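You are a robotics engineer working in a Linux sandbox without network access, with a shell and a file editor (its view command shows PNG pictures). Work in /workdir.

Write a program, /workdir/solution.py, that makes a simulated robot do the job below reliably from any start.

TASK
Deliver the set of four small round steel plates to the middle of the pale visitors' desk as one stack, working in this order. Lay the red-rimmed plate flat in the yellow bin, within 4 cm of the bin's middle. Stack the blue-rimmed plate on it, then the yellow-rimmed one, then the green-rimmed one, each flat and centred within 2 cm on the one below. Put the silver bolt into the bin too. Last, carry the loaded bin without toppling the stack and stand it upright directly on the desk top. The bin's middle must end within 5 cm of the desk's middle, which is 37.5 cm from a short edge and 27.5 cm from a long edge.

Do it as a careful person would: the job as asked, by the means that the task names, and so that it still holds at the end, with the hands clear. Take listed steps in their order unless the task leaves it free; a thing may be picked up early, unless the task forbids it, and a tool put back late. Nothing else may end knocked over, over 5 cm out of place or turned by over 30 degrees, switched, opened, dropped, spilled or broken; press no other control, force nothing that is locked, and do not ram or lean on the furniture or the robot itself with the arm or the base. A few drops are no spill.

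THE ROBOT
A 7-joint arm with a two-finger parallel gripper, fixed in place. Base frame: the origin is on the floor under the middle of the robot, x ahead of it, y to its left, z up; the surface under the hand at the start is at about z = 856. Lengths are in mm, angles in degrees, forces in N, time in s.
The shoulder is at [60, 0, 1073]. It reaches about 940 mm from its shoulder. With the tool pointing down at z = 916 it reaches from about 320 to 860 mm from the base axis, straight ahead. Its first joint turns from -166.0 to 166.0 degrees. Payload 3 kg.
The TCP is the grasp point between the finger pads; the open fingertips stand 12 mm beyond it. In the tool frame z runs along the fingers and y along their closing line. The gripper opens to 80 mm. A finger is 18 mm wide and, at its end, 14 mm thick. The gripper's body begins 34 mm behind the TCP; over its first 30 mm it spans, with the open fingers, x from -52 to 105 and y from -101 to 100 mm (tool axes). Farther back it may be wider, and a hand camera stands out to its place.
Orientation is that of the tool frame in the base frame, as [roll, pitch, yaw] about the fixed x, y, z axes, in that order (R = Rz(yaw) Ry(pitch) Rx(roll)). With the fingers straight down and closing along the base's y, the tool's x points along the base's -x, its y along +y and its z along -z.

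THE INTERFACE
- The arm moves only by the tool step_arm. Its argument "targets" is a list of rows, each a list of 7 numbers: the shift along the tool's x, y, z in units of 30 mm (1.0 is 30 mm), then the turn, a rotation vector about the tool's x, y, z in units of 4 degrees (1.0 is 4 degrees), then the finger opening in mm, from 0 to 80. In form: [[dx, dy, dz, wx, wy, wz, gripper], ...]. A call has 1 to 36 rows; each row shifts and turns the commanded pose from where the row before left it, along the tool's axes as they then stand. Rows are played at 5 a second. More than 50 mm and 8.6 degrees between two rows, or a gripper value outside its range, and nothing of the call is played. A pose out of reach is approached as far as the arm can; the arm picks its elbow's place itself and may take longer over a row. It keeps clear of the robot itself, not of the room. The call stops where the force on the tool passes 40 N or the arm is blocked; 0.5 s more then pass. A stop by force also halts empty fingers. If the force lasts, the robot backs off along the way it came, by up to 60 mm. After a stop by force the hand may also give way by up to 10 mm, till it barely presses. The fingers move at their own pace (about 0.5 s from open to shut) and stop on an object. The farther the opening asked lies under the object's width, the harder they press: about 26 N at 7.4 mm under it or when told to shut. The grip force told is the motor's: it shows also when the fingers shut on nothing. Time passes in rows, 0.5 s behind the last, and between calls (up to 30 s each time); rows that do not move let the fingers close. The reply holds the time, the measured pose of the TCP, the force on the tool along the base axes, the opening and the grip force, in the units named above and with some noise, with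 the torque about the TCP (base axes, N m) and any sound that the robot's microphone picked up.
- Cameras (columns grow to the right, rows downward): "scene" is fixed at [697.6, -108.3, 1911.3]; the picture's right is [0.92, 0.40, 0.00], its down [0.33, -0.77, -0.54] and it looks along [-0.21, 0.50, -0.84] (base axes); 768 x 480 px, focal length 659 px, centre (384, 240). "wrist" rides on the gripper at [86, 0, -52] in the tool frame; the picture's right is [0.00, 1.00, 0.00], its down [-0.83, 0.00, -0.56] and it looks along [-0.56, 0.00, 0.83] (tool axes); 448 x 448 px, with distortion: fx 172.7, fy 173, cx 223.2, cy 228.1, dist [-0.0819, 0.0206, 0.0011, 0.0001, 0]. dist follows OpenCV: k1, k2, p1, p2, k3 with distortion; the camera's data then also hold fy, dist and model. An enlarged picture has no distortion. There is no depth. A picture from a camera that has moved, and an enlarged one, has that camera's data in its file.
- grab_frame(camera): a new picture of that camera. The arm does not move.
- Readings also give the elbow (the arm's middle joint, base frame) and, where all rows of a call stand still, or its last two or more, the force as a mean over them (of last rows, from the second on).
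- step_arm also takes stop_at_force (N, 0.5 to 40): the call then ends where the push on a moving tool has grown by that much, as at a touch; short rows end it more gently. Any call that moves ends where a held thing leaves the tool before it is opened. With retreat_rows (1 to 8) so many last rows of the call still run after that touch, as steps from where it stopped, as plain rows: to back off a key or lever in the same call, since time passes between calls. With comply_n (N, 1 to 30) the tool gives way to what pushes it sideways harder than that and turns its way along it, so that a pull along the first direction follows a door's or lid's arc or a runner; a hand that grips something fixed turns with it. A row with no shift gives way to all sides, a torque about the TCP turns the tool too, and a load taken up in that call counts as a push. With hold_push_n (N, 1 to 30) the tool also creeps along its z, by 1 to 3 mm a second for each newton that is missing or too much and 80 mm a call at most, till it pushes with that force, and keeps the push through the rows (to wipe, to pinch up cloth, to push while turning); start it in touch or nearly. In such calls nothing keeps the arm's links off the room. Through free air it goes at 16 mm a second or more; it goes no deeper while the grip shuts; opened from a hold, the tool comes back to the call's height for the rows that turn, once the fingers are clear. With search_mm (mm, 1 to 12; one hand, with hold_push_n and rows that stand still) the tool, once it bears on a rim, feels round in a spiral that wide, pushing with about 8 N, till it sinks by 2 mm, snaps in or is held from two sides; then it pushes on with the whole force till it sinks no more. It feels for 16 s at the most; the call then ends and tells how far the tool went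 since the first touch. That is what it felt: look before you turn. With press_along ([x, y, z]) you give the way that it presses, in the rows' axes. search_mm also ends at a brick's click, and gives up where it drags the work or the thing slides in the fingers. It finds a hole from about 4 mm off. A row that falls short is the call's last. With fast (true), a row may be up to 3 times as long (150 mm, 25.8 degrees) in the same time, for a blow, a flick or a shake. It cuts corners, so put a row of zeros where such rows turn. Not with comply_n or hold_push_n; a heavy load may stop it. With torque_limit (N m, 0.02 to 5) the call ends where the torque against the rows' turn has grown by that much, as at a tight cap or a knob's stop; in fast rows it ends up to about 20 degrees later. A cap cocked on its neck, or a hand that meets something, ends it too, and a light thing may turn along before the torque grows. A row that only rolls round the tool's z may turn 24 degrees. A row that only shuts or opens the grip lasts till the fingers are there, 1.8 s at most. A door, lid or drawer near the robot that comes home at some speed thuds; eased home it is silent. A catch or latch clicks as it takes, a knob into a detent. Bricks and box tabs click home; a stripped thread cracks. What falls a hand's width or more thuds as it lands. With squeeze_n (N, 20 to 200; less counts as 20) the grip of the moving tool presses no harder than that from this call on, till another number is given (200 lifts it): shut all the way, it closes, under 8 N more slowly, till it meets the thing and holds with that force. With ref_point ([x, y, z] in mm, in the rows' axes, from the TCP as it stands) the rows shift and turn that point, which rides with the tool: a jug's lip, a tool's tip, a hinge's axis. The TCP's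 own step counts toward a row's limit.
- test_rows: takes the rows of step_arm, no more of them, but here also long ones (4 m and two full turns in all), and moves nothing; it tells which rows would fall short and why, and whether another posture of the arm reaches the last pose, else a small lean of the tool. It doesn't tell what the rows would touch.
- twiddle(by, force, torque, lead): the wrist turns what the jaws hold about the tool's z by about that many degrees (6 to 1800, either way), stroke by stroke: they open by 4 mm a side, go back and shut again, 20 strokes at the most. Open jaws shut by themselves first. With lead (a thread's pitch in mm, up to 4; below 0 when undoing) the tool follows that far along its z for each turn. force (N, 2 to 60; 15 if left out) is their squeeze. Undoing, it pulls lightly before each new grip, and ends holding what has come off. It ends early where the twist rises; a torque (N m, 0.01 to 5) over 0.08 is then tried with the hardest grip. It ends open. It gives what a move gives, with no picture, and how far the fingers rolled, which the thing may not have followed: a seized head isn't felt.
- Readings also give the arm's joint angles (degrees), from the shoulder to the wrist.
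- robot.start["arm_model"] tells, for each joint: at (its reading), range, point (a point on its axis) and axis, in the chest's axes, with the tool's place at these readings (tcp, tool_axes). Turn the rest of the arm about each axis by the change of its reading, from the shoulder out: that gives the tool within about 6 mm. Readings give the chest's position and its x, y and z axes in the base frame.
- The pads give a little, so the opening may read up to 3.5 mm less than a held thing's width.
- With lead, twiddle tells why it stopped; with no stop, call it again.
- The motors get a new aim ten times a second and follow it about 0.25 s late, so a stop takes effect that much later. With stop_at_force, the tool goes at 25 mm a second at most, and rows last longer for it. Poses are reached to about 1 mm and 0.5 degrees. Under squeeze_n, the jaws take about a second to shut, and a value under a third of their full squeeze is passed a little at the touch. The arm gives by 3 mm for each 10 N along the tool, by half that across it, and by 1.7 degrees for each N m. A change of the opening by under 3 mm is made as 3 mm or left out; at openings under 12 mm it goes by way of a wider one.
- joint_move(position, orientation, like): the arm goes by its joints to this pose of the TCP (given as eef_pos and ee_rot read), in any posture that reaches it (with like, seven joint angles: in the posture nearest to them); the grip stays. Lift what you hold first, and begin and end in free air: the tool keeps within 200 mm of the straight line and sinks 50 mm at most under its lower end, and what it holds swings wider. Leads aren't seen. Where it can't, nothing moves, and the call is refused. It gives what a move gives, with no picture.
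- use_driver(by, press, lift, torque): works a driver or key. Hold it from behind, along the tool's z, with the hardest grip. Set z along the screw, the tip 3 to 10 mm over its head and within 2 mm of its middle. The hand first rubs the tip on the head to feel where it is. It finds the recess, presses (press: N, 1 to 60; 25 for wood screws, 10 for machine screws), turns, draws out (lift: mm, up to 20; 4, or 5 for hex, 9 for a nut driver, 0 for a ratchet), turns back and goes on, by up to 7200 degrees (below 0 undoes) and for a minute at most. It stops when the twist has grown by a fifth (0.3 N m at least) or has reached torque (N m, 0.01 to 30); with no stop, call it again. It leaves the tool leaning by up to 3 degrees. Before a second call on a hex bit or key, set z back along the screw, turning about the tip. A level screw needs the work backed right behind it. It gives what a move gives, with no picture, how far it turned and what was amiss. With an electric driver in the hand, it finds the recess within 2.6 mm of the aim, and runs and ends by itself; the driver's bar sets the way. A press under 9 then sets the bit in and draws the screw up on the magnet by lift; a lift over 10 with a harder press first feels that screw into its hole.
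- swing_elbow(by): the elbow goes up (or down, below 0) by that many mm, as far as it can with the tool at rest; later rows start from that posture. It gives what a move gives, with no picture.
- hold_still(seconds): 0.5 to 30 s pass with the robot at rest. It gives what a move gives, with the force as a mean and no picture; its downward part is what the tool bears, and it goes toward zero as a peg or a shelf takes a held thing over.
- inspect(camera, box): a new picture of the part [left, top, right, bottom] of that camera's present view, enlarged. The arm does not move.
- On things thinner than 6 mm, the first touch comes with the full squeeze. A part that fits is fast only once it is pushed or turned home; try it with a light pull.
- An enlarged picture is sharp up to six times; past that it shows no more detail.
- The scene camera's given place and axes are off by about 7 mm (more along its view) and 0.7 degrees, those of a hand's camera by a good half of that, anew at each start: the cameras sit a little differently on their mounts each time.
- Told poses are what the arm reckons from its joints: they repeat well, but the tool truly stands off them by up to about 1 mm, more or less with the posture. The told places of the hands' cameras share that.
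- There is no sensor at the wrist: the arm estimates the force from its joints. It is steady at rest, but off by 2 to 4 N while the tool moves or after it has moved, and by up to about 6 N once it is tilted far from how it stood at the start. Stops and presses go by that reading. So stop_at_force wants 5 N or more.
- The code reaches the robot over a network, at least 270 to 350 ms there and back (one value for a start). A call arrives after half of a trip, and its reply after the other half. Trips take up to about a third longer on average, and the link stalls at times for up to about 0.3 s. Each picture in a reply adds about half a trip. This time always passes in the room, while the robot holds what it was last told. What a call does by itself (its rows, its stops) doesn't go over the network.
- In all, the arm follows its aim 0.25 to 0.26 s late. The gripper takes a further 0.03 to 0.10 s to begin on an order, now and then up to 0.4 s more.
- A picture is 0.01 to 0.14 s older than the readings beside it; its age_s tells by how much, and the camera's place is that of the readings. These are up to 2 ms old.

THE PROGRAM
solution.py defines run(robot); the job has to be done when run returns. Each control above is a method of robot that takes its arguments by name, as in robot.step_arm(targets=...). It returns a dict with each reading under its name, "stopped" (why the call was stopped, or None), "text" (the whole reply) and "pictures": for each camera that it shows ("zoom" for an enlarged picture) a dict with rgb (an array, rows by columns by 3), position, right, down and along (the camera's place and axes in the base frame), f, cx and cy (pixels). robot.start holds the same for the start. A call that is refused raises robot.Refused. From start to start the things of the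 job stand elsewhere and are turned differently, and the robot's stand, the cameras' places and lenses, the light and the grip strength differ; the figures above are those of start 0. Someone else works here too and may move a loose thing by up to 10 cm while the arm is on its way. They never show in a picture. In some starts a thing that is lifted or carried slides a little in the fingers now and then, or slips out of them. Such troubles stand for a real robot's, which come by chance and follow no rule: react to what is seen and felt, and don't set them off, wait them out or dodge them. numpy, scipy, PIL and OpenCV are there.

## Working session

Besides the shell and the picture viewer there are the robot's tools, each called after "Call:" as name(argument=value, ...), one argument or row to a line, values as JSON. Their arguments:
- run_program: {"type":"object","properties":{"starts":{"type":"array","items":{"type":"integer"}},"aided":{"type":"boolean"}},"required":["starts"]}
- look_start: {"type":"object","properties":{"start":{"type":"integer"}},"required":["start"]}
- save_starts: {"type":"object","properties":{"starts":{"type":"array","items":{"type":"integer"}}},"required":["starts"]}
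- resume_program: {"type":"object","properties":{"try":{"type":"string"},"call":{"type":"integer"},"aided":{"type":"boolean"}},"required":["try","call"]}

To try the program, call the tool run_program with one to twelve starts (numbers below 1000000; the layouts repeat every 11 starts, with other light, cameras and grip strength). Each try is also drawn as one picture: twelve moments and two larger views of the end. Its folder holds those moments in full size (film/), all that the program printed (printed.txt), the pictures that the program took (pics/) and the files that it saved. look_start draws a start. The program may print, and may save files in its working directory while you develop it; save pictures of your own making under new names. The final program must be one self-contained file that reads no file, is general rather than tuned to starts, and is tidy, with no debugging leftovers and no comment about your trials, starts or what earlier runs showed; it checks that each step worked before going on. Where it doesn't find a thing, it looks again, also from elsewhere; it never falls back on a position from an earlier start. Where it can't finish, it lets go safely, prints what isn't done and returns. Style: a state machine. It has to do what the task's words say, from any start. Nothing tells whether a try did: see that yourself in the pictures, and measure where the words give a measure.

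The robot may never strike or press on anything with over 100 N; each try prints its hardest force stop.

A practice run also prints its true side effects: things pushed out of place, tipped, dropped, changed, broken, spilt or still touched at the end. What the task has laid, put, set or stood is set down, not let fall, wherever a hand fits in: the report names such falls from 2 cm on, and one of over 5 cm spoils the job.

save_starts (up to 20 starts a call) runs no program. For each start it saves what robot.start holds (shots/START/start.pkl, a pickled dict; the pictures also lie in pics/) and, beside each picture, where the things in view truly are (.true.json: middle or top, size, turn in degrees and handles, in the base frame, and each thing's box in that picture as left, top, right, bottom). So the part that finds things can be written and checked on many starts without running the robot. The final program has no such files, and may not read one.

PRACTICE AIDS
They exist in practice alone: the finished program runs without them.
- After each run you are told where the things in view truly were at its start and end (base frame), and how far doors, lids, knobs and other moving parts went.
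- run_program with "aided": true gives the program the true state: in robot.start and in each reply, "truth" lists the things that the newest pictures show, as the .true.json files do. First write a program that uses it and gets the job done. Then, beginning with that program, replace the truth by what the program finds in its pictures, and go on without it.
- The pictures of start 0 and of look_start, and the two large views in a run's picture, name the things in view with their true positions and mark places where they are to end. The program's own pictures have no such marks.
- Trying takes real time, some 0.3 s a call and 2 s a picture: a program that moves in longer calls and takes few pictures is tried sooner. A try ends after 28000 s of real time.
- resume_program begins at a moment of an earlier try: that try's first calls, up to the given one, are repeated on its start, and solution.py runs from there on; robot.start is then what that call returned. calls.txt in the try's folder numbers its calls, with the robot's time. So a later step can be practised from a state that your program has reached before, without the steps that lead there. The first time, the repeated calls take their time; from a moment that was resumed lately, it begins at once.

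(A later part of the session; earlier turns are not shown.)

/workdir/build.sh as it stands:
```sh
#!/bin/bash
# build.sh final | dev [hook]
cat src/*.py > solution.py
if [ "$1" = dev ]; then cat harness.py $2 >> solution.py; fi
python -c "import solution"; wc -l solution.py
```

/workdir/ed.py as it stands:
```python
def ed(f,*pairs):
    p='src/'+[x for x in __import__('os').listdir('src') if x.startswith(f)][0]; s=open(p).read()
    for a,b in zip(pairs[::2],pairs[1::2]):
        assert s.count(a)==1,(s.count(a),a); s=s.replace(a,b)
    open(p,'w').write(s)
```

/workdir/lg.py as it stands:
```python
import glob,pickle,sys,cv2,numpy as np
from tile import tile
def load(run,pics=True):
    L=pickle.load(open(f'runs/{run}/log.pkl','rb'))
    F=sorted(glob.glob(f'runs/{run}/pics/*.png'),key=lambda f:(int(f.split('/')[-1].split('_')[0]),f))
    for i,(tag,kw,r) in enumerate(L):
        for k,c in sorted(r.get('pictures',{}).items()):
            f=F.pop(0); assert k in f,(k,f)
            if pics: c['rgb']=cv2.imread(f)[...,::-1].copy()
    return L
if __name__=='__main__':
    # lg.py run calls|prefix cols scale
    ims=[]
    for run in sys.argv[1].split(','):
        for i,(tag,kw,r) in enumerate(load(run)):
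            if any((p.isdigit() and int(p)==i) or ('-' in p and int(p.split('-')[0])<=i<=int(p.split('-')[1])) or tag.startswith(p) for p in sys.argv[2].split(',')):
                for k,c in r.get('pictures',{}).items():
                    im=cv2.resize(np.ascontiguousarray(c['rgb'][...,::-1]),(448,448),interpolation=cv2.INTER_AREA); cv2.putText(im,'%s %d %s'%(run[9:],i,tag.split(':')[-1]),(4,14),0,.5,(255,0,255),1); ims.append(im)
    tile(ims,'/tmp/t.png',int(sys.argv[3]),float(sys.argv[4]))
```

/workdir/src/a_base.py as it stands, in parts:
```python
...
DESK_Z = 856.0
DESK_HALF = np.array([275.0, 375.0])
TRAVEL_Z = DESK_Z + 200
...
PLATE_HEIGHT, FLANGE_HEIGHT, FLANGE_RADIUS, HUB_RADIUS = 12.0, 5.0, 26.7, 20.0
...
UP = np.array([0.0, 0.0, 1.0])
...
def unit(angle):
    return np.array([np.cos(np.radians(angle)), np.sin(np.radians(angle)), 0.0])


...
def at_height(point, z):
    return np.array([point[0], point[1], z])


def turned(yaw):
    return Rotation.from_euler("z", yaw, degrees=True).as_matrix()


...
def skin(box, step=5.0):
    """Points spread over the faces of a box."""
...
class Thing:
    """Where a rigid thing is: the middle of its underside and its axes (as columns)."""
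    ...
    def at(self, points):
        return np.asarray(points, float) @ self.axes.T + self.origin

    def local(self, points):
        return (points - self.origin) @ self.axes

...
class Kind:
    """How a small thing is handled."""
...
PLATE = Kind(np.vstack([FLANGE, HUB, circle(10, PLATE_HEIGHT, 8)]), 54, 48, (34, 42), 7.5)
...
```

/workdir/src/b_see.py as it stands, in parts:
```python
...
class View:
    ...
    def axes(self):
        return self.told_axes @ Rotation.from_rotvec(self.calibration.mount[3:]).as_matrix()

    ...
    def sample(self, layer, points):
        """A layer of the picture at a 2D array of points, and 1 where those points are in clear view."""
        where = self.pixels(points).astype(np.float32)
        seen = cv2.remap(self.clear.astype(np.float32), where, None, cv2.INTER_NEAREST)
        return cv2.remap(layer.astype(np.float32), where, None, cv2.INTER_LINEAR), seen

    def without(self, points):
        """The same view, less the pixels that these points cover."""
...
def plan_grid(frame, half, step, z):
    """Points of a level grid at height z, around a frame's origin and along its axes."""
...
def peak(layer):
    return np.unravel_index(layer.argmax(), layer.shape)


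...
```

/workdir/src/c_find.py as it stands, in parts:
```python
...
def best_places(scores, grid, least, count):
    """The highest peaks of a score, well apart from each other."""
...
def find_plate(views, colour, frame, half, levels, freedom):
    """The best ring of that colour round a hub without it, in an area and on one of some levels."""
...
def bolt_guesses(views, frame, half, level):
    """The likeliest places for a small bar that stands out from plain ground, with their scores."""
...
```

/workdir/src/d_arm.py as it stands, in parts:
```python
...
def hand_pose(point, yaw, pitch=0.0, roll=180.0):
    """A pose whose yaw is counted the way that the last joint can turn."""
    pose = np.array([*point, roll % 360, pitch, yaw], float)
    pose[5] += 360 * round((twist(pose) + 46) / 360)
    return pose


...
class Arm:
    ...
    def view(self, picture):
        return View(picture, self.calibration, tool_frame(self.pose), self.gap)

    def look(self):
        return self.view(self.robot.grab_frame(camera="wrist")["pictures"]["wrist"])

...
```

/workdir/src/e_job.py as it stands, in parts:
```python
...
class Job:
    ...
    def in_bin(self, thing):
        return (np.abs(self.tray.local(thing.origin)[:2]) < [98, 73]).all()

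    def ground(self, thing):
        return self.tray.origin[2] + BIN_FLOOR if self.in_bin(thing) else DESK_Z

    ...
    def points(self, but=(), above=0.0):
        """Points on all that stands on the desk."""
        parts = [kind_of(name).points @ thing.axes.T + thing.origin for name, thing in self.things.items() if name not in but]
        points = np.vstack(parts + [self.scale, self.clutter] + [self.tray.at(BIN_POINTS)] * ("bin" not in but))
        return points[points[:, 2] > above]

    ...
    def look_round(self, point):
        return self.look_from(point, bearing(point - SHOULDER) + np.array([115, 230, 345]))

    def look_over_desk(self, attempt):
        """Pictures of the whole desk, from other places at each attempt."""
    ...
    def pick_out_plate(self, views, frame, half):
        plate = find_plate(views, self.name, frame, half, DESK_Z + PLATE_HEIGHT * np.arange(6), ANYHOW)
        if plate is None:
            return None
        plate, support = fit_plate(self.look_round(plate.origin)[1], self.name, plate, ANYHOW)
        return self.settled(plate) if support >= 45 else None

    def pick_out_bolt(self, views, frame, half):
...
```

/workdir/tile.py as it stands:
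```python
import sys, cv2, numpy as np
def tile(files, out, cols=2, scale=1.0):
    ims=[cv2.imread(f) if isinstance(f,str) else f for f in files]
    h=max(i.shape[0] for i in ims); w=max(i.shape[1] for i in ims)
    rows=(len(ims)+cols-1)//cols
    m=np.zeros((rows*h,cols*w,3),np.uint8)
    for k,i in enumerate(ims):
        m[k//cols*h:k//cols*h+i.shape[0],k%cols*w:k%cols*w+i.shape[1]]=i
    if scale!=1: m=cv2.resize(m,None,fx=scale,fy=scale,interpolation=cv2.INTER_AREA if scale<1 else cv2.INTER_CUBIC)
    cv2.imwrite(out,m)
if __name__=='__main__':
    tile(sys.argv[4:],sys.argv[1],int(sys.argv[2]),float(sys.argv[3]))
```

```bash
cd /workdir && python - <<'E'
from ed import ed
ed('c','''def bolt_guesses(views, frame, half, level):
    """The likeliest places for a small bar that stands out from plain ground, with their scores."""''','''def bolt_guesses(views, desk, level):
    """The likeliest places for a small bar that stands out from plain ground."""''',
'''    grid = plan_grid(frame, half, step, level + 6)
    contrasts''','''    grid = plan_grid(desk, DESK_HALF - 8, step, level + 6)
    contrasts''',
'contrast = np.sort(contrasts, 0)[-min(2, len(views))]','contrast = np.sort(contrasts, 0)[-3:-1].mean(0)',
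'best_places(scores, grid, 0.2, 3)]','best_places(scores, grid, 0.15, 4)]',
'''    """The bolt's shank near a guess, told''','''    """The bolt near a guess, told''',
'''    grey, seen = view.sample(np.log(view.picture["rgb"].mean(2) + 25), grid)
''','''    brightness = np.log(view.picture["rgb"].mean(2) + 25)
    grey, seen = view.sample(brightness, grid)
''',
'''    turn, *cell = peak(np.array(scores))
    return Thing(grid[::2, ::2][tuple(cell)] - 9 * UP, turned(3.0 * turn)) if np.max(scores) > 0.4 else None
''','''    if np.max(scores) < 0.4:
        return None
    turn, *cell = peak(np.array(scores))
    shank = Thing(grid[::2, ::2][tuple(cell)] - 9 * UP, turned(3.0 * turn))
    grey, seen = view.sample(cv2.GaussianBlur(brightness, (0, 0), 1.2), plan_grid(shank, (36, 11), 0.5, guess[2] + 9))
    edges = np.hypot(*np.gradient(grey)) * cv2.erode(seen, np.ones((5, 5)))
    head_side = np.sign(edges[-18:].sum() - edges[:18].sum())
    return Thing(shank.at([4.5 * head_side, 0, 0]), shank.axes)
''')
ed('a','BOLT = Kind(skin((-29, 29, -9, 9, 0, 17)), 40, 16, (5, 13), 1.8)','BOLT = Kind(skin((-30, 30, -9, 9, 0, 17)), 52, 16, (5, 13), 1.8, (20,))',
'54, 48, (34, 42), 7.5)','54, 48, (34, 42), 7.5, (60, 14, 0))',
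'''    tips: float          # height of the fingertips over its underside
''','''    tips: float          # height of the fingertips over its underside
    stages: tuple        # heights that the hand comes down to, each after a new look
''')
ed('e','''        place = at_height(point, TRAVEL_Z) + 35 * unit(yaw)
        place -= max(0, self.desk.local(place)[0] - DESK_HALF[0] + 75) * self.desk.axes[:, 0]
        return hand_pose(place, yaw)
''','''        x, y, height = self.desk.local(at_height(point, TRAVEL_Z) + 35 * unit(yaw))
        return hand_pose(self.desk.at([*np.clip((x, y), -DESK_HALF, DESK_HALF - 75), height]), yaw)
''',
'''        """A thing near its last place, from where the hand is."""''','''        """A thing near its last place, from where the hand is; a plate behind the bin's wall is taken to be there."""''',
'''        view = self.arm.look()
        plate, support''','''        view = self.arm.look()
        unhidden = view.without(self.points([name], thing.origin[2] + 2 * PLATE_HEIGHT))
        if self.in_bin(thing) and unhidden.sample(view.clear, thing.at(PLATE.points)[None])[1].mean() < 0.7:
            return thing
        plate, support''',
'''    def pick_out_bolt(self, views, frame, half):''','''    def pick_out_bolt(self, views, frame, half):''',
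'''            for guess in bolt_guesses([view.without(others) for view in views], frame, half, level):
                if self.ground(Thing(guess, np.eye(3))) != level:
                    continue
''','''            for guess in bolt_guesses([view.without(others) for view in views], self.desk, level):
                if self.ground(Thing(guess, np.eye(3))) != level or (np.abs(frame.local(guess)[:2]) > half).any():
                    continue
''',
'for height in (60, 14, 0):','for height in kind.stages:')
E
./build.sh dev; grep -h -A1 "TROUBLE" runs/012*/notes.txt runs/011*/notes.txt | grep TROUBLE | sort | uniq -c | sort -rn | head -40
```

```text
1240 solution.py
      4   TROUBLE it isn't where it was at [643, 332, 912, 180, 0, 135]
      3   TROUBLE there is no room for the hand at [705, 223, 1056, 180, 0, 225]
      2   TROUBLE there is no room for the hand at [705, 222, 1057, 180, 0, 225]
      2   TROUBLE there is no room for the hand at [704, 223, 1056, 180, 0, 225]
      2   TROUBLE there is no room for the hand at [580, 227, 1057, 180, 0, 226]
      2   TROUBLE there is no room for the hand at [579, 227, 1056, 180, 0, 225]
      2   TROUBLE it isn't where it was at [644, 332, 913, 180, 0, 135]
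      1   TROUBLE there is no room for the hand at [705, 224, 1056, 180, 0, 225]
      1   TROUBLE there is no room for the hand at [705, 223, 1057, 180, 0, 225]
      1   TROUBLE there is no room for the hand at [704, 224, 1058, 180, 0, 225]
      1   TROUBLE there is no room for the hand at [704, 224, 1057, 180, 0, 225]
      1   TROUBLE there is no room for the hand at [704, 224, 1055, 180, 0, 225]
      1   TROUBLE there is no room for the hand at [617, 309, 1055, 180, 0, 225]
      1   TROUBLE there is no room for the hand at [581, 227, 1056, 180, 0, 226]
      1   TROUBLE there is no room for the hand at [580, 228, 1056, 180, 0, 225]
      1   TROUBLE there is no room for the hand at [580, 227, 1056, 180, 0, 225]
      1   TROUBLE there is no room for the hand at [580, 226, 1056, 180, 0, 226]
      1   TROUBLE there is no room for the hand at [579, 227, 1057, 180, 0, 226]
      1   TROUBLE the arm fell short of its aim at [227, 100, 1055, 180, 0, 206]
      1   TROUBLE the arm fell short of its aim at [220, 94, 1055, 180, 0, 209]
      1   TROUBLE the arm fell short of its aim at [210, 79, 1056, 180, 0, 217]
      1   TROUBLE the arm fell short of its aim at [208, 81, 1055, 180, 0, 217]
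      1   TROUBLE stopped in row 8: the held thing left the tool; the commanded pose is now the measured one at [481, 288, 881, 180, 0, 323]
      1   TROUBLE stopped in row 6: the force on the tool changed by as much as was asked; the commanded pose now lies on the row's line, as far along as the tool got at [641, 217, 956, 180, 0, 314]
      1   TROUBLE stopped in row 4: the held thing left the tool; the commanded pose is now the measured one at [517, 440, 879, 180, 0, 288]
      1   TROUBLE stopped in row 4: the force on the tool changed by as much as was asked; the commanded pose now lies on the row's line, as far along as the tool got at [604, 415, 880, 180, -25, 363]
      1   TROUBLE stopped in row 1: the held thing left the tool; the commanded pose is now the measured one at [644, 332, 914, 180, 0, 135]
      1   TROUBLE it isn't where it was at [644, 332, 913, 180, 0, 134]
      1   TROUBLE it isn't where it was at [644, 332, 912, 180, 0, 135]
      1   TROUBLE it isn't where it was at [643, 332, 913, 180, 0, 135]
      1   TROUBLE it isn't where it was at [642, 332, 912, 180, 0, 135]
      1   TROUBLE it isn't where it was at [506, 60, 1055, 180, 0, 207]
      1   TROUBLE it isn't where it was at [398, 68, 1057, 180, 0, 297]
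      1   TROUBLE it isn't where it was at [396, 70, 1057, 180, 0, 297]
      1   TROUBLE it isn't where it was at [393, 76, 1055, 180, 0, 297]
      1   TROUBLE it isn't where it was at [376, 17, 1056, 180, 0, 207]
      1   TROUBLE it isn't where it was at [362, 132, 1055, 180, 0, 297]
      1   TROUBLE it isn't where it was at [342, 180, 1055, 180, 0, 297]
```

```bash
cd /workdir && python - <<'E'
from ed import ed
ed('e','''    def pick_out_plate(self, views, frame, half):
        plate = find_plate(views, self.name, frame, half, DESK_Z''','''    def pick_out_plate(self, views):
        plate = find_plate(views, self.name, self.desk, DESK_HALF, DESK_Z''',
'def pick_out_bolt(self, views, frame, half):','def pick_out_bolt(self, views):',
' != level or (np.abs(frame.local(guess)[:2]) > half).any():',' != level:',
'self.pick_out_bolt(views, desk, DESK_HALF)','self.pick_out_bolt(views)',
'pick_out(self.look_round(last.origin)[0], last, (150, 150))','pick_out(self.look_round(last.origin)[0])',
'pick_out(self.look_over_desk(attempt + 1), self.desk, DESK_HALF)','pick_out(self.look_over_desk(attempt + 1))')
E
./build.sh dev
```

```text
1240 solution.py
```

Call:
run_program(
  starts=[1,8,10,15,16,17,18,19,20,21,22,25],
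  aided=true,
)

```text
start 1: the program ran to its end; ended at 315 s after 175 calls; force stops 1, the hardest at 40 N; side effects: none; picture: runs/013_start1/film.png
truly, at the start (base frame, mm): stop disc middle [292.0, 520.0, 862.0], turned 52.0 degrees; mill bin top [668.0, 340.0, 879.0], turned -45.0 degrees; stop disc middle [553.0, 415.0, 862.0], turned 119.0 degrees; stop disc middle [370.0, 226.0, 862.0], turned -158.0 degrees; stop disc middle [453.0, 97.0, 862.0], turned 23.0 degrees; bolt middle [693.0, 614.0, 865.0], turned -89.0 degrees; worn end mill bin middle [668.0, 341.0, 910.0], turned -45.0 degrees; visitor counter top [501.0, 484.0, 856.0], turned -64.0 degrees; potted plant middle [241.0, 603.0, 933.0], turned -45.0 degrees
truly, at the end (base frame, mm): stop disc middle [477.0, 478.0, 866.0], turned 36.0 degrees; mill bin top [505.0, 483.0, 860.0], turned -46.0 degrees; stop disc middle [476.0, 477.0, 878.0], turned 118.0 degrees; stop disc middle [476.0, 475.0, 890.0], turned -159.0 degrees; stop disc middle [475.0, 476.0, 902.0], turned 22.0 degrees; bolt middle [485.0, 418.0, 869.0], turned -47.0 degrees; worn end mill bin middle [505.0, 483.0, 891.0], turned -46.0 degrees; visitor counter top [501.0, 484.0, 856.0], turned -64.0 degrees; potted plant middle [241.0, 603.0, 933.0], turned -45.0 degrees; bench scale middle [655.0, 328.0, 865.0], turned -45.0 degrees; bench scale tare button middle [633.0, 228.0, 875.0], slid to -0.0 (shut 0.0, open 2.0); leaflet box middle [540.0, 745.0, 886.0], turned -64.0 degrees; bowl of dried flowers middle [285.0, 740.0, 911.0], turned -45.0 degrees
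truly, parts that move: bench scale tare button slides from 0 (shut) to 2 (open) mm: 0.2 at the start, -0 to 2 on the way, -0 at the end
grip (bolt): stopped in row 1: the force on the tool passed its limit at 40 N (the readings are from after the stop); the commanded pose is now the measured one
Done: the loaded bin stands at the desk's middle.
312 s search:bolt

start 8: the program ran to its end; ended at 684 s after 371 calls; force stops 0; side effects: none; picture: runs/013_start8/film.png
truly, at the start (base frame, mm): stop disc middle [515.0, 320.0, 862.0], turned -85.0 degrees; mill bin top [756.0, 253.0, 879.0], turned -45.0 degrees; stop disc middle [612.0, 561.0, 862.0], turned -145.0 degrees; stop disc middle [401.0, 248.0, 862.0], turned -24.0 degrees; stop disc middle [581.0, 172.0, 862.0], turned -78.0 degrees; bolt middle [707.0, 567.0, 865.0], turned 153.0 degrees; worn end mill bin middle [756.0, 253.0, 910.0], turned -45.0 degrees; visitor counter top [537.0, 448.0, 856.0], turned -64.0 degrees; potted plant middle [329.0, 515.0, 933.0], turned -45.0 degrees
truly, at the end (base frame, mm): stop disc middle [730.0, 248.0, 884.0], turned -83.0 degrees; mill bin top [756.0, 253.0, 878.0], turned -45.0 degrees; stop disc middle [730.0, 249.0, 896.0], turned -148.0 degrees; stop disc middle [701.0, 222.0, 896.0], turned -27.0 degrees; stop disc middle [581.0, 172.0, 862.0], turned -78.0 degrees; bolt middle [707.0, 567.0, 865.0], turned 153.0 degrees; worn end mill bin middle [756.0, 253.0, 909.0], turned -45.0 degrees; visitor counter top [537.0, 448.0, 856.0], turned -64.0 degrees; bench scale middle [743.0, 240.0, 865.0], turned -45.0 degrees; bench scale tare button middle [721.0, 140.0, 873.0], slid to 1.8 (shut 0.0, open 2.0)
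truly, parts that move: bench scale tare button slides from 0 (shut) to 2 (open) mm: 0.2 at the start, 0.2 to 1.8 on the way, 1.8 at the end
carry (yellow): stopped in row 19: the held thing left the tool; the commanded pose is now the measured one
approach (yellow): there is no room for the hand
approach (yellow): there is no room for the hand
approach (yellow): there is no room for the hand
approach (yellow): there is no room for the hand
approach (yellow): there is no room for the hand
approach (yellow): there is no room for the hand
approach (yellow): there is no room for the hand
approach (yellow): there is no room for the hand
approach (yellow): there is no room for the hand
approach (yellow): there is no room for the hand
approach (yellow): there is no room for the hand
Not done: the yellow-rimmed plate isn't stacked; the green-rimmed plate isn't stacked; the bolt isn't in the bin; the bin doesn't stand at the desk's middle
683 s search:yellow search:yellow search:yellow search:yellow search:yellow search:yellow search:yellow search:yellow search:yellow search:yellow search:yellow search:yellow give_up:yellow

start 10: the program ran to its end; ended at 260 s after 144 calls; force stops 0; side effects: none; picture: runs/013_start10/film.png
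truly, at the start (base frame, mm): stop disc middle [356.0, 632.0, 862.0], turned 59.0 degrees; mill bin top [672.0, 337.0, 879.0], turned -45.0 degrees; stop disc middle [479.0, 391.0, 862.0], turned -97.0 degrees; stop disc middle [407.0, 175.0, 862.0], turned 128.0 degrees; stop disc middle [509.0, 198.0, 862.0], turned -51.0 degrees; bolt middle [417.0, 525.0, 865.0], turned 79.0 degrees; worn end mill bin middle [672.0, 337.0, 910.0], turned -45.0 degrees; visitor counter top [501.0, 484.0, 856.0], turned -64.0 degrees; bench scale tare button middle [637.0, 224.0, 875.0], slid to 0.2 (shut 0.0, open 2.0); bench scale middle [659.0, 324.0, 865.0], turned -45.0 degrees
truly, at the end (base frame, mm): stop disc middle [476.0, 481.0, 866.0], turned 58.0 degrees; mill bin top [503.0, 486.0, 860.0], turned -45.0 degrees; stop disc middle [475.0, 481.0, 878.0], turned -97.0 degrees; stop disc middle [474.0, 481.0, 890.0], turned 123.0 degrees; stop disc middle [473.0, 480.0, 902.0], turned -51.0 degrees; bolt middle [482.0, 421.0, 869.0], turned 133.0 degrees; worn end mill bin middle [503.0, 486.0, 891.0], turned -45.0 degrees; visitor counter top [501.0, 484.0, 856.0], turned -64.0 degrees; potted plant middle [245.0, 600.0, 933.0], turned -45.0 degrees; bench scale middle [659.0, 324.0, 865.0], turned -45.0 degrees; leaflet box middle [540.0, 745.0, 886.0], turned -64.0 degrees; bench scale tare button middle [637.0, 224.0, 875.0], slid to -0.0 (shut 0.0, open 2.0); bowl of dried flowers middle [289.0, 737.0, 911.0], turned -45.0 degrees
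truly, parts that move: bench scale tare button slides from 0 (shut) to 2 (open) mm: 0.2 at the start, -0 to 2 on the way, -0 at the end
Done: the loaded bin stands at the desk's middle.
258 s

start 15: the program ran to its end; ended at 246 s after 137 calls; force stops 0; side effects: none; picture: runs/013_start15/film.png
truly, at the start (base frame, mm): stop disc middle [535.0, 456.0, 862.0], turned -110.0 degrees; mill bin top [669.0, 294.0, 879.0], turned -45.0 degrees; stop disc middle [470.0, 333.0, 862.0], turned 100.0 degrees; stop disc middle [351.0, 348.0, 862.0], turned 3.0 degrees; stop disc middle [470.0, 172.0, 862.0], turned -94.0 degrees; bolt middle [684.0, 489.0, 865.0], turned 77.0 degrees; worn end mill bin middle [669.0, 295.0, 910.0], turned -45.0 degrees; visitor counter top [501.0, 484.0, 856.0], turned -64.0 degrees; potted plant middle [242.0, 556.0, 933.0], turned -45.0 degrees
truly, at the end (base frame, mm): stop disc middle [476.0, 479.0, 866.0], turned -112.0 degrees; mill bin top [504.0, 485.0, 860.0], turned -46.0 degrees; stop disc middle [475.0, 479.0, 878.0], turned 99.0 degrees; stop disc middle [474.0, 478.0, 890.0], turned 2.0 degrees; stop disc middle [473.0, 478.0, 902.0], turned -95.0 degrees; bolt middle [487.0, 422.0, 869.0], turned 133.0 degrees; worn end mill bin middle [504.0, 485.0, 891.0], turned -46.0 degrees; visitor counter top [501.0, 484.0, 856.0], turned -64.0 degrees; potted plant middle [242.0, 556.0, 933.0], turned -45.0 degrees; bowl of dried flowers middle [286.0, 694.0, 911.0], turned -45.0 degrees; bench scale middle [656.0, 281.0, 865.0], turned -45.0 degrees; leaflet box middle [540.0, 745.0, 886.0], turned -64.0 degrees; bench scale tare button middle [634.0, 182.0, 875.0], slid to -0.0 (shut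 0.0, open 2.0)
truly, parts that move: bench scale tare button slides from 0 (shut) to 2 (open) mm: 0.2 at the start, -0 to 2 on the way, -0 at the end
Done: the loaded bin stands at the desk's middle.
244 s

start 16: the program ran to its end; ended at 240 s after 132 calls; force stops 0; side effects: none; picture: runs/013_start16/film.png
truly, at the start (base frame, mm): stop disc middle [404.0, 520.0, 862.0], turned -50.0 degrees; mill bin top [669.0, 269.0, 879.0], turned -45.0 degrees; stop disc middle [427.0, 340.0, 862.0], turned -24.0 degrees; stop disc middle [470.0, 196.0, 862.0], turned 34.0 degrees; stop disc middle [447.0, 30.0, 862.0], turned 128.0 degrees; bolt middle [561.0, 545.0, 865.0], turned -177.0 degrees; worn end mill bin middle [669.0, 269.0, 910.0], turned -45.0 degrees; visitor counter top [501.0, 413.0, 856.0], turned -64.0 degrees
truly, at the end (base frame, mm): stop disc middle [478.0, 411.0, 866.0], turned -60.0 degrees; mill bin top [505.0, 416.0, 860.0], turned -45.0 degrees; stop disc middle [478.0, 412.0, 878.0], turned -24.0 degrees; stop disc middle [479.0, 412.0, 890.0], turned 14.0 degrees; stop disc middle [478.0, 413.0, 902.0], turned 135.0 degrees; bolt middle [487.0, 355.0, 869.0], turned 134.0 degrees; worn end mill bin middle [505.0, 416.0, 891.0], turned -45.0 degrees; visitor counter top [501.0, 413.0, 856.0], turned -64.0 degrees; potted plant middle [242.0, 531.0, 933.0], turned -45.0 degrees; bench scale middle [656.0, 256.0, 865.0], turned -45.0 degrees; bench scale tare button middle [634.0, 157.0, 875.0], slid to -0.0 (shut 0.0, open 2.0); leaflet box middle [540.0, 674.0, 886.0], turned -64.0 degrees; bowl of dried flowers middle [285.0, 669.0, 911.0], turned -45.0 degrees
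truly, parts that move: bench scale tare button slides from 0 (shut) to 2 (open) mm: 0.2 at the start, -0 to 2 on the way, -0 at the end
Done: the loaded bin stands at the desk's middle.
237 s

start 17: the program ran to its end; ended at 523 s after 287 calls; force stops 0; side effects: none; picture: runs/013_start17/film.png
truly, at the start (base frame, mm): stop disc middle [270.0, 317.0, 862.0], turned -131.0 degrees; mill bin top [631.0, 256.0, 879.0], turned -45.0 degrees; stop disc middle [404.0, 612.0, 862.0], turned -63.0 degrees; stop disc middle [423.0, 91.0, 862.0], turned -69.0 degrees; stop disc middle [387.0, 289.0, 862.0], turned -44.0 degrees; bolt middle [692.0, 531.0, 865.0], turned -115.0 degrees; worn end mill bin middle [631.0, 257.0, 910.0], turned -45.0 degrees; visitor counter top [466.0, 448.0, 856.0], turned -64.0 degrees; potted plant middle [204.0, 518.0, 933.0], turned -45.0 degrees; bowl of dried flowers middle [248.0, 656.0, 911.0], turned -45.0 degrees
truly, at the end (base frame, mm): stop disc middle [443.0, 447.0, 866.0], turned -138.0 degrees; stop disc middle [443.0, 448.0, 878.0], turned -122.0 degrees; stop disc middle [444.0, 448.0, 890.0], turned -69.0 degrees; stop disc middle [443.0, 448.0, 902.0], turned -43.0 degrees; bolt middle [452.0, 389.0, 869.0], turned -47.0 degrees; worn end mill bin middle [469.0, 451.0, 891.0], turned -45.0 degrees; potted plant middle [204.0, 518.0, 933.0], turned -45.0 degrees; bowl of dried flowers middle [248.0, 656.0, 911.0], turned -45.0 degrees; bench scale middle [618.0, 244.0, 865.0], turned -45.0 degrees; leaflet box middle [504.0, 709.0, 886.0], turned -64.0 degrees; bench scale tare button middle [596.0, 144.0, 875.0], slid to -0.0 (shut 0.0, open 2.0)
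truly, parts that move: bench scale tare button slides from 0 (shut) to 2 (open) mm: 0.2 at the start, -0 to 2 on the way, -0 at the end
carry (red): stopped in row 20: the held thing left the tool; the commanded pose is now the measured one
carry (green): stopped in row 13: the held thing left the tool; the commanded pose is now the measured one
carry (bolt): stopped in row 4: the held thing left the tool; the commanded pose is now the measured one
carry (bolt): stopped in row 4: the held thing left the tool; the commanded pose is now the measured one
Done: the loaded bin stands at the desk's middle.
520 s search:red search:green search:bolt search:bolt

start 18: the program ran to its end; ended at 237 s after 134 calls; force stops 0; side effects: none; picture: runs/013_start18/film.png
truly, at the start (base frame, mm): stop disc middle [411.0, 418.0, 862.0], turned 141.0 degrees; mill bin top [659.0, 284.0, 879.0], turned -45.0 degrees; stop disc middle [501.0, 534.0, 862.0], turned 56.0 degrees; stop disc middle [414.0, 266.0, 862.0], turned 27.0 degrees; stop disc middle [484.0, 181.0, 862.0], turned -127.0 degrees; bolt middle [484.0, 403.0, 865.0], turned -141.0 degrees; worn end mill bin middle [659.0, 285.0, 910.0], turned -45.0 degrees; visitor counter top [501.0, 484.0, 856.0], turned -64.0 degrees; potted plant middle [233.0, 547.0, 933.0], turned -45.0 degrees; bowl of dried flowers middle [276.0, 684.0, 911.0], turned -45.0 degrees
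truly, at the end (base frame, mm): stop disc middle [478.0, 480.0, 866.0], turned 141.0 degrees; mill bin top [506.0, 485.0, 860.0], turned -46.0 degrees; stop disc middle [478.0, 479.0, 878.0], turned 21.0 degrees; stop disc middle [478.0, 478.0, 890.0], turned 22.0 degrees; stop disc middle [478.0, 478.0, 902.0], turned -167.0 degrees; bolt middle [486.0, 422.0, 869.0], turned 132.0 degrees; worn end mill bin middle [506.0, 485.0, 891.0], turned -46.0 degrees; visitor counter top [501.0, 484.0, 856.0], turned -64.0 degrees; potted plant middle [233.0, 547.0, 933.0], turned -45.0 degrees; bowl of dried flowers middle [276.0, 684.0, 911.0], turned -45.0 degrees; bench scale middle [646.0, 272.0, 865.0], turned -45.0 degrees; leaflet box middle [540.0, 745.0, 886.0], turned -64.0 degrees; bench scale tare button middle [624.0, 172.0, 875.0], slid to -0.0 (shut 0.0, open 2.0)
truly, parts that move: bench scale tare button slides from 0 (shut) to 2 (open) mm: 0.2 at the start, -0 to 2 on the way, -0 at the end
Done: the loaded bin stands at the desk's middle.
234 s

start 19: the program ran to its end; ended at 318 s after 178 calls; force stops 0; side effects: none; picture: runs/013_start19/film.png
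truly, at the start (base frame, mm): stop disc middle [515.0, 320.0, 862.0], turned -85.0 degrees; mill bin top [756.0, 253.0, 879.0], turned -45.0 degrees; stop disc middle [612.0, 561.0, 862.0], turned -145.0 degrees; stop disc middle [401.0, 248.0, 862.0], turned -24.0 degrees; stop disc middle [581.0, 172.0, 862.0], turned -78.0 degrees; bolt middle [707.0, 567.0, 865.0], turned 153.0 degrees; worn end mill bin middle [756.0, 253.0, 910.0], turned -45.0 degrees; visitor counter top [537.0, 448.0, 856.0], turned -64.0 degrees; potted plant middle [329.0, 515.0, 933.0], turned -45.0 degrees
truly, at the end (base frame, mm): stop disc middle [515.0, 448.0, 866.0], turned -89.0 degrees; mill bin top [540.0, 451.0, 860.0], turned -50.0 degrees; stop disc middle [514.0, 448.0, 878.0], turned -149.0 degrees; stop disc middle [514.0, 448.0, 890.0], turned -28.0 degrees; stop disc middle [513.0, 449.0, 902.0], turned -118.0 degrees; bolt middle [519.0, 391.0, 869.0], turned 129.0 degrees; worn end mill bin middle [540.0, 451.0, 891.0], turned -50.0 degrees; visitor counter top [537.0, 448.0, 856.0], turned -64.0 degrees; potted plant middle [329.0, 515.0, 933.0], turned -45.0 degrees; bowl of dried flowers middle [373.0, 653.0, 911.0], turned -45.0 degrees; leaflet box middle [575.0, 709.0, 886.0], turned -64.0 degrees; bench scale middle [743.0, 240.0, 865.0], turned -45.0 degrees; bench scale tare button middle [721.0, 140.0, 875.0], slid to -0.0 (shut 0.0, open 2.0)
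truly, parts that move: bench scale tare button slides from 0 (shut) to 2 (open) mm: 0.2 at the start, -0 to 2 on the way, -0 at the end
approach (red): it isn't where it was
Done: the loaded bin stands at the desk's middle.
316 s search:red

start 20: the program ran to its end; ended at 1024 s after 577 calls; force stops 0; side effects: none; picture: runs/013_start20/film.png
truly, at the start (base frame, mm): stop disc middle [582.0, 564.0, 862.0], turned -107.0 degrees; mill bin top [728.0, 352.0, 879.0], turned -45.0 degrees; stop disc middle [436.0, 518.0, 862.0], turned 132.0 degrees; stop disc middle [420.0, 222.0, 862.0], turned -63.0 degrees; stop disc middle [396.0, 338.0, 862.0], turned 72.0 degrees; bolt middle [514.0, 616.0, 865.0], turned 105.0 degrees; worn end mill bin middle [728.0, 352.0, 910.0], turned -45.0 degrees; visitor counter top [501.0, 554.0, 856.0], turned -64.0 degrees; bench scale tare button middle [693.0, 239.0, 875.0], slid to 0.2 (shut 0.0, open 2.0)
truly, at the end (base frame, mm): stop disc middle [625.0, 420.0, 875.0], turned -114.0 degrees; mill bin top [668.0, 409.0, 878.0], turned -45.0 degrees; stop disc middle [622.0, 423.0, 886.0], turned 101.0 degrees; stop disc middle [617.0, 430.0, 896.0], turned 29.0 degrees; stop disc middle [613.0, 432.0, 907.0], turned 66.0 degrees; bolt middle [599.0, 400.0, 876.0], turned 133.0 degrees; worn end mill bin middle [662.0, 415.0, 908.0], turned -45.0 degrees; visitor counter top [501.0, 554.0, 856.0], turned -64.0 degrees; bench scale middle [715.0, 339.0, 865.0], turned -45.0 degrees; bench scale tare button middle [693.0, 239.0, 875.0], slid to -0.0 (shut 0.0, open 2.0); potted plant middle [301.0, 614.0, 933.0], turned -45.0 degrees; leaflet box middle [540.0, 815.0, 886.0], turned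 -64.0 degrees
truly, parts that move: bench scale tare button slides from 0 (shut) to 2 (open) mm: 0.2 at the start, -0 to 2 on the way, -0 at the end
carry (yellow): stopped in row 13: the held thing left the tool; the commanded pose is now the measured one
carry (bolt): stopped in row 18: the held thing left the tool; the commanded pose is now the measured one
carry_bin (bin): stopped in row 11: the held thing left the tool; the commanded pose is now the measured one
approach (green): it isn't where it was
approach (green): it isn't where it was
approach (green): it isn't where it was
approach (green): it isn't where it was
approach (green): it isn't where it was
approach (green): it isn't where it was
approach (green): it isn't where it was
approach (green): it isn't where it was
approach (green): it isn't where it was
approach (green): it isn't where it was
approach (green): it isn't where it was
Not done: the green-rimmed plate isn't stacked; the bolt isn't in the bin; the bin doesn't stand at the desk's middle
1023 s search:yellow search:bolt survey:bin search:green search:bolt search:green search:green search:green search:green search:green search:green search:green search:green search:green search:green search:green give_up:green

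start 21: the program ran to its end; ended at 237 s after 134 calls; force stops 0; side effects: none; picture: runs/013_start21/film.png
truly, at the start (base frame, mm): stop disc middle [356.0, 632.0, 862.0], turned 59.0 degrees; mill bin top [672.0, 337.0, 879.0], turned -45.0 degrees; stop disc middle [479.0, 391.0, 862.0], turned -97.0 degrees; stop disc middle [407.0, 175.0, 862.0], turned 128.0 degrees; stop disc middle [509.0, 198.0, 862.0], turned -51.0 degrees; bolt middle [417.0, 525.0, 865.0], turned 79.0 degrees; worn end mill bin middle [672.0, 337.0, 910.0], turned -45.0 degrees; visitor counter top [501.0, 484.0, 856.0], turned -64.0 degrees; bench scale tare button middle [637.0, 224.0, 875.0], slid to 0.2 (shut 0.0, open 2.0); bench scale middle [659.0, 324.0, 865.0], turned -45.0 degrees
truly, at the end (base frame, mm): stop disc middle [477.0, 481.0, 866.0], turned -142.0 degrees; mill bin top [504.0, 485.0, 860.0], turned -45.0 degrees; stop disc middle [477.0, 481.0, 878.0], turned -96.0 degrees; stop disc middle [478.0, 482.0, 890.0], turned 128.0 degrees; stop disc middle [477.0, 481.0, 902.0], turned -52.0 degrees; bolt middle [486.0, 425.0, 869.0], turned 133.0 degrees; worn end mill bin middle [504.0, 485.0, 891.0], turned -45.0 degrees; visitor counter top [501.0, 484.0, 856.0], turned -64.0 degrees; potted plant middle [245.0, 600.0, 933.0], turned -45.0 degrees; bench scale middle [659.0, 324.0, 865.0], turned -45.0 degrees; leaflet box middle [540.0, 745.0, 886.0], turned -64.0 degrees; bench scale tare button middle [637.0, 224.0, 875.0], slid to -0.0 (shut 0.0, open 2.0); bowl of dried flowers middle [289.0, 737.0, 911.0], turned -45.0 degrees
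truly, parts that move: bench scale tare button slides from 0 (shut) to 2 (open) mm: 0.2 at the start, -0 to 2 on the way, -0 at the end
Done: the loaded bin stands at the desk's middle.
234 s

start 22: the program ran to its end; ended at 229 s after 127 calls; force stops 0; side effects: none; picture: runs/013_start22/film.png
truly, at the start (base frame, mm): stop disc middle [349.0, 530.0, 862.0], turned -151.0 degrees; mill bin top [709.0, 371.0, 879.0], turned -45.0 degrees; stop disc middle [515.0, 582.0, 862.0], turned -4.0 degrees; stop disc middle [413.0, 246.0, 862.0], turned -5.0 degrees; stop disc middle [496.0, 282.0, 862.0], turned 147.0 degrees; bolt middle [431.0, 438.0, 865.0], turned 142.0 degrees; worn end mill bin middle [709.0, 371.0, 910.0], turned -45.0 degrees; visitor counter top [537.0, 519.0, 856.0], turned -64.0 degrees; potted plant middle [282.0, 633.0, 933.0], turned -45.0 degrees
truly, at the end (base frame, mm): stop disc middle [514.0, 517.0, 866.0], turned 59.0 degrees; mill bin top [540.0, 520.0, 860.0], turned -45.0 degrees; stop disc middle [513.0, 518.0, 878.0], turned -4.0 degrees; stop disc middle [514.0, 518.0, 890.0], turned -6.0 degrees; stop disc middle [514.0, 519.0, 902.0], turned 126.0 degrees; bolt middle [522.0, 460.0, 869.0], turned 133.0 degrees; worn end mill bin middle [540.0, 520.0, 891.0], turned -45.0 degrees; visitor counter top [537.0, 519.0, 856.0], turned -64.0 degrees; potted plant middle [282.0, 633.0, 933.0], turned -45.0 degrees; bench scale middle [696.0, 358.0, 865.0], turned -45.0 degrees; leaflet box middle [575.0, 780.0, 886.0], turned -64.0 degrees; bench scale tare button middle [674.0, 258.0, 875.0], slid to -0.0 (shut 0.0, open 2.0); bowl of dried flowers middle [325.0, 771.0, 911.0], turned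 -45.0 degrees
truly, parts that move: bench scale tare button slides from 0 (shut) to 2 (open) mm: 0.2 at the start, -0 to 2 on the way, -0 at the end
Done: the loaded bin stands at the desk's middle.
227 s

start 25: the program ran to its end; ended at 568 s after 304 calls; force stops 0; side effects: none; picture: runs/013_start25/film.png
truly, at the start (base frame, mm): stop disc middle [391.0, 353.0, 862.0], turned -22.0 degrees; mill bin top [750.0, 329.0, 879.0], turned -45.0 degrees; stop disc middle [482.0, 589.0, 862.0], turned 117.0 degrees; stop disc middle [499.0, 419.0, 862.0], turned -17.0 degrees; stop disc middle [464.0, 173.0, 862.0], turned -36.0 degrees; bolt middle [605.0, 419.0, 865.0], turned -131.0 degrees; worn end mill bin middle [751.0, 329.0, 910.0], turned -45.0 degrees; visitor counter top [537.0, 519.0, 856.0], turned -64.0 degrees; potted plant middle [323.0, 592.0, 933.0], turned -45.0 degrees; bowl of dried flowers middle [367.0, 729.0, 911.0], turned -45.0 degrees
truly, at the end (base frame, mm): stop disc middle [724.0, 324.0, 884.0], turned -23.0 degrees; mill bin top [750.0, 329.0, 878.0], turned -45.0 degrees; stop disc middle [723.0, 325.0, 896.0], turned 111.0 degrees; stop disc middle [488.0, 290.0, 862.0], turned -17.0 degrees; stop disc middle [464.0, 173.0, 862.0], turned -36.0 degrees; bolt middle [605.0, 419.0, 865.0], turned -131.0 degrees; worn end mill bin middle [750.0, 329.0, 909.0], turned -45.0 degrees; visitor counter top [537.0, 519.0, 856.0], turned -64.0 degrees; bench scale middle [737.0, 316.0, 865.0], turned -45.0 degrees; bench scale tare button middle [716.0, 216.0, 874.0], slid to 1.4 (shut 0.0, open 2.0)
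truly, parts that move: bench scale tare button slides from 0 (shut) to 2 (open) mm: 0.2 at the start, 0.2 to 1.4 on the way, 1.4 at the end
approach (yellow): it isn't where it was
carry (yellow): stopped in row 7: the held thing left the tool; the commanded pose is now the measured one
inspect (yellow): the arm fell short of its aim
inspect (yellow): the arm fell short of its aim
inspect (yellow): the arm fell short of its aim
inspect (yellow): the arm fell short of its aim
inspect (yellow): the arm fell short of its aim
inspect (yellow): the arm fell short of its aim
inspect (yellow): the arm fell short of its aim
inspect (yellow): the arm fell short of its aim
inspect (yellow): the arm fell short of its aim
inspect (yellow): the arm fell short of its aim
inspect (yellow): the arm fell short of its aim
Not done: the yellow-rimmed plate isn't stacked; the green-rimmed plate isn't stacked; the bolt isn't in the bin; the bin doesn't stand at the desk's middle
568 s search:yellow search:yellow search:yellow search:yellow search:yellow search:yellow search:yellow search:yellow search:yellow search:yellow search:yellow search:yellow give_up:yellow
```

```bash
cd /workdir && grep -n -B3 -A6 "fell short" runs/013_start25/notes.txt | head -40; python - <<'E'
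from replay import *
L=load('013_start25',False)
k=[i for i,x in enumerate(L) if x[0].startswith('step_arm:inspect_yellow')]
for i in k[:4]: print(i,len(L[i][1]['targets']),L[i][2]['text'][:900]); print()
print([ (i,x[0],x[2]['text'].split('joint angles')[1][:60]) for i,x in enumerate(L) if k[0]-12<i<k[0] and x[0].startswith('step')])
E
grep -n -B8 -A3 "TROUBLE" runs/013_start1/notes.txt
```

```text
79-    fit_plate ('yellow', 3, ([724.7, 320.8, 887.2], 1, 18.0), 46)
80-    fit_plate ('yellow', 3, ([486.9, 291.1, 855.6], 0, 0.1), 201)
81- 189.9 call 113 inspect yellow pose [520, 303, 1057, 180, 0, 379] gap 79.5
82:  TROUBLE the arm fell short of its aim at [686, 345, 1057, 180, 0, 153]
83- 197.8 call 114 recover yellow pose [686, 345, 1057, 180, 0, 153] gap 79.5
84- 197.8 call 114 search yellow pose [686, 345, 1057, 180, 0, 153] gap 79.5
85-    fit_plate ('yellow', 3, ([486.8, 291.2, 855.8], 0, 1.1), 181)
86-    fit_plate ('yellow', 3, ([622.3, 343.9, 912.3], 0, 27.6), 21)
87-    fit_plate ('yellow', 3, ([646.7, 278.1, 884.9], -6, 39.2), 29)
88-    fit_plate ('yellow', 3, ([486.7, 291.0, 855.8], 0, 0.0), 201)
89- 226.9 call 132 inspect yellow pose [520, 302, 1057, 180, 0, 379] gap 79.5
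90:  TROUBLE the arm fell short of its aim at [684, 346, 1057, 180, 0, 154]
91- 234.6 call 133 recover yellow pose [684, 346, 1057, 180, 0, 154] gap 79.5
92- 234.6 call 133 search yellow pose [684, 346, 1057, 180, 0, 154] gap 79.5
93-    fit_plate ('yellow', 3, ([486.8, 291.1, 856.0], 0, 0.8), 179)
94-    fit_plate ('yellow', 3, ([614.5, 329.2, 925.3], -2, 30.2), 23)
95-    fit_plate ('yellow', 3, ([639.1, 270.0, 894.6], 0, 2.4), 32)
96-    fit_plate ('yellow', 3, ([486.9, 291.0, 856.0], 0, 0.1), 200)
97- 263.7 call 151 inspect yellow pose [520, 303, 1056, 180, 0, 379] gap 79.5
98:  TROUBLE the arm fell short of its aim at [686, 345, 1058, 180, 0, 151]
99- 271.6 call 152 recover yellow pose [686, 345, 1058, 180, 0, 151] gap 79.5
100- 271.6 call 152 search yellow pose [686, 345, 1058, 180, 0, 151] gap 79.5
101-    fit_plate ('yellow', 3, ([487.0, 291.2, 855.6], 0, 1.1), 185)
102-    fit_plate ('yellow', 3, ([623.3, 343.1, 908.1], 1, 32.3), 24)
103-    fit_plate ('yellow', 3, ([648.4, 275.4, 886.3], -4, 40.5), 34)
104-    fit_plate ('yellow', 3, ([486.9, 291.2, 855.8], 0, 0.1), 202)
105- 300.9 call 170 inspect yellow pose [521, 303, 1056, 180, 0, 379] gap 79.5
106:  TROUBLE the arm fell short of its aim at [686, 344, 1057, 180, 0, 151]
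107- 308.8 call 171 recover yellow pose [686, 344, 1057, 180, 0, 151] gap 79.5
108- 308.8 call 171 search yellow pose [686, 344, 1057, 180, 0, 151] gap 79.5
109-    fit_plate ('yellow', 3, ([486.8, 291.1, 855.6], 0, 0.5), 182)
110-    fit_plate ('yellow', 3, ([613.6, 329.3, 924.0], 0, 23.1), 24)
111-    fit_plate ('yellow', 3, ([648.5, 278.0, 884.4], -6, 42.0), 32)
112-    fit_plate ('yellow', 3, ([486.9, 291.0, 855.6], 0, 0.1), 201)
113- 337.8 call 189 inspect yellow pose [520, 302, 1056, 180, 0, 379] gap 79.5
114:  TROUBLE the arm fell short of its aim at [685, 346, 1057, 180, 0, 154]
115- 345.5 call 190 recover yellow pose [685, 346, 1057, 180, 0, 154] gap 79.5
116- 345.5 call 190 search yellow pose [685, 346, 1057, 180, 0, 154] gap 79.5
117-    fit_plate ('yellow', 3, ([486.7, 291.1, 855.8], 0, 0.8), 178)
118-    fit_plate ('yellow', 3, ([612.2, 329.5, 925.1], -1, 20.1), 21)
79 32 time: 138.4
eef_pos: [698.6, 350.6, 1054.5]
ee_rot: [179.9, -0.3, 134.5]
force: [-2.1, -1.0, 2.0]
torque: [0.04, -0.17, -0.08]
finger_gap: 79.5
grasp_force: 0.2
joint angles: [50.7, 39.1, -33.2, 70.0, 21.1, 76.8, 64.3]
elbow: [254.9, 167.1, 1275.0]
joints allow a turn about the tool's z of: [60.0, -290.0]
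chest position: [0.0, 0.1, 1073.0]
chest axes: [[1.0, 0.0, 0.0], [0.0, 1.0, 0.0], [0.0, 0.0, 1.0]]

82 12 time: 142.7
eef_pos: [697.8, 301.6, 1057.0]
ee_rot: [-179.9, 0.0, -135.3]
force: [0.2, -1.2, 0.5]
torque: [0.09, 0.11, -0.14]
finger_gap: 79.5
grasp_force: 0.0
joint angles: [41.0, 30.9, -20.9, 79.0, 11.0, 72.1, -25.3]
elbow: [252.1, 128.0, 1305.0]
joints allow a turn about the tool's z of: [160.0, -190.0]
chest position: [0.1, 0.1, 1073.0]
chest axes: [[1.0, 0.0, 0.0], [0.0, 1.0, 0.0], [0.0, 0.0, 1.0]]

114 31 time: 197.8
eef_pos: [685.5, 344.6, 1057.3]
ee_rot: [179.6, -0.1, 153.1]
force: [0.6, 0.6, 0.1]
torque: [0.01, 0.06, -0.12]
finger_gap: 79.5
grasp_force: 0.0
joint angles: [163.6, -66.4, -92.2, 72.1, -66.7, 94.7, 83.1]
elbow: [361.8, -2.9, 1197.1]
out of reach, approached as far as the arm can: row 29 (row 29: joint 1 at its end (1 is at the shoulder); short by 2.0 mm and 3.0 degrees)
joints allow a turn about the tool's z of: [30.0, -290.0]
chest position: [0.1, 0.1, 1073.0]
chest axes: [[1.0, -0.0001, 0.0], [0.0001, 1.0, -0.0001], [0.0, 0.0001, 1.0]]

133 31 time: 234.6
eef_pos: [683.8, 346.2, 1057.3]
ee_rot: [179.8, 0.5, 153.6]
force: [0.3, 0.2, 1.5]
torque: [-0.05, -0.06, -0.06]
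finger_gap: 79.5
grasp_force: 0.1
joint angles: [163.6, -67.0, -91.3, 72.5, -68.1, 95.4, 83.3]
elbow: [363.0, -3.1, 1195.0]
out of reach, approached as far as the arm can: row 29 (row 29: joint 1 at its end (1 is at the shoulder); short by 3.0 mm and 3.0 degrees)
joints allow a turn about the tool's z of: [30.0, -290.0]
chest position: [0.0, 0.1, 1073.0]
chest axes: [[1.0, 0.0, 0.0], [0.0, 1.0, 0.0], [0.0, 0.0, 1.0]]

[(70, 'step_arm:search_yellow', ': [48.8, 1.6, -6.2, 119.0, 0.0, 59.3, 69.0]\nelbow: [125.9, 6'), (73, 'step_arm:search_yellow', ': [42.3, 0.7, -6.0, 119.9, 0.6, 59.6, -53.4]\nelbow: [129.9, '), (76, 'step_arm:search_yellow', ': [37.1, 9.8, 1.5, 108.2, -0.9, 62.0, -165.1]\nelbow: [166.2,')]
87-    fit_bolt ([695.7, 612.7, 856.0], 90, 0.0)
88- 179.6 call 105 grip bolt pose [695, 613, 892, 180, -32, 408] gap 52.0
89- 183.1 call 107 carry bolt pose [695, 612, 873, 180, -32, 408] gap 8.3
90- 186.3 call 108 set_down bolt pose [518, 517, 915, 180, -32, 408] gap 8.7
91- 190.6 call 110 decide bolt pose [518, 518, 872, 180, -32, 408] gap 15.6
92- 190.6 call 110 approach bolt pose [518, 518, 872, 180, -32, 408] gap 15.6
93-    fit_bolt ([517.2, 518.6, 856.0], 48, 0.0)
94- 203.3 call 115 grip bolt pose [518, 519, 891, 180, 0, 228] gap 51.9
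95:  TROUBLE stopped in row 1: the force on the tool passed its limit at 40 N (the readings are from after the stop); the commanded pose is now the measured one at [518, 517, 870, 180, 0, 228]
96- 206.4 call 117 recover bolt pose [518, 517, 870, 180, 0, 228] gap 28.7
97- 210.1 call 119 search bolt pose [518, 518, 1057, 180, 0, 228] gap 40.6
98-    bolt_guesses [[517.0, 520.0, 856.0], [579.0, 703.0, 856.0], [523.0, 698.0, 856.0], [552.0, 690.0, 856.0]]
```

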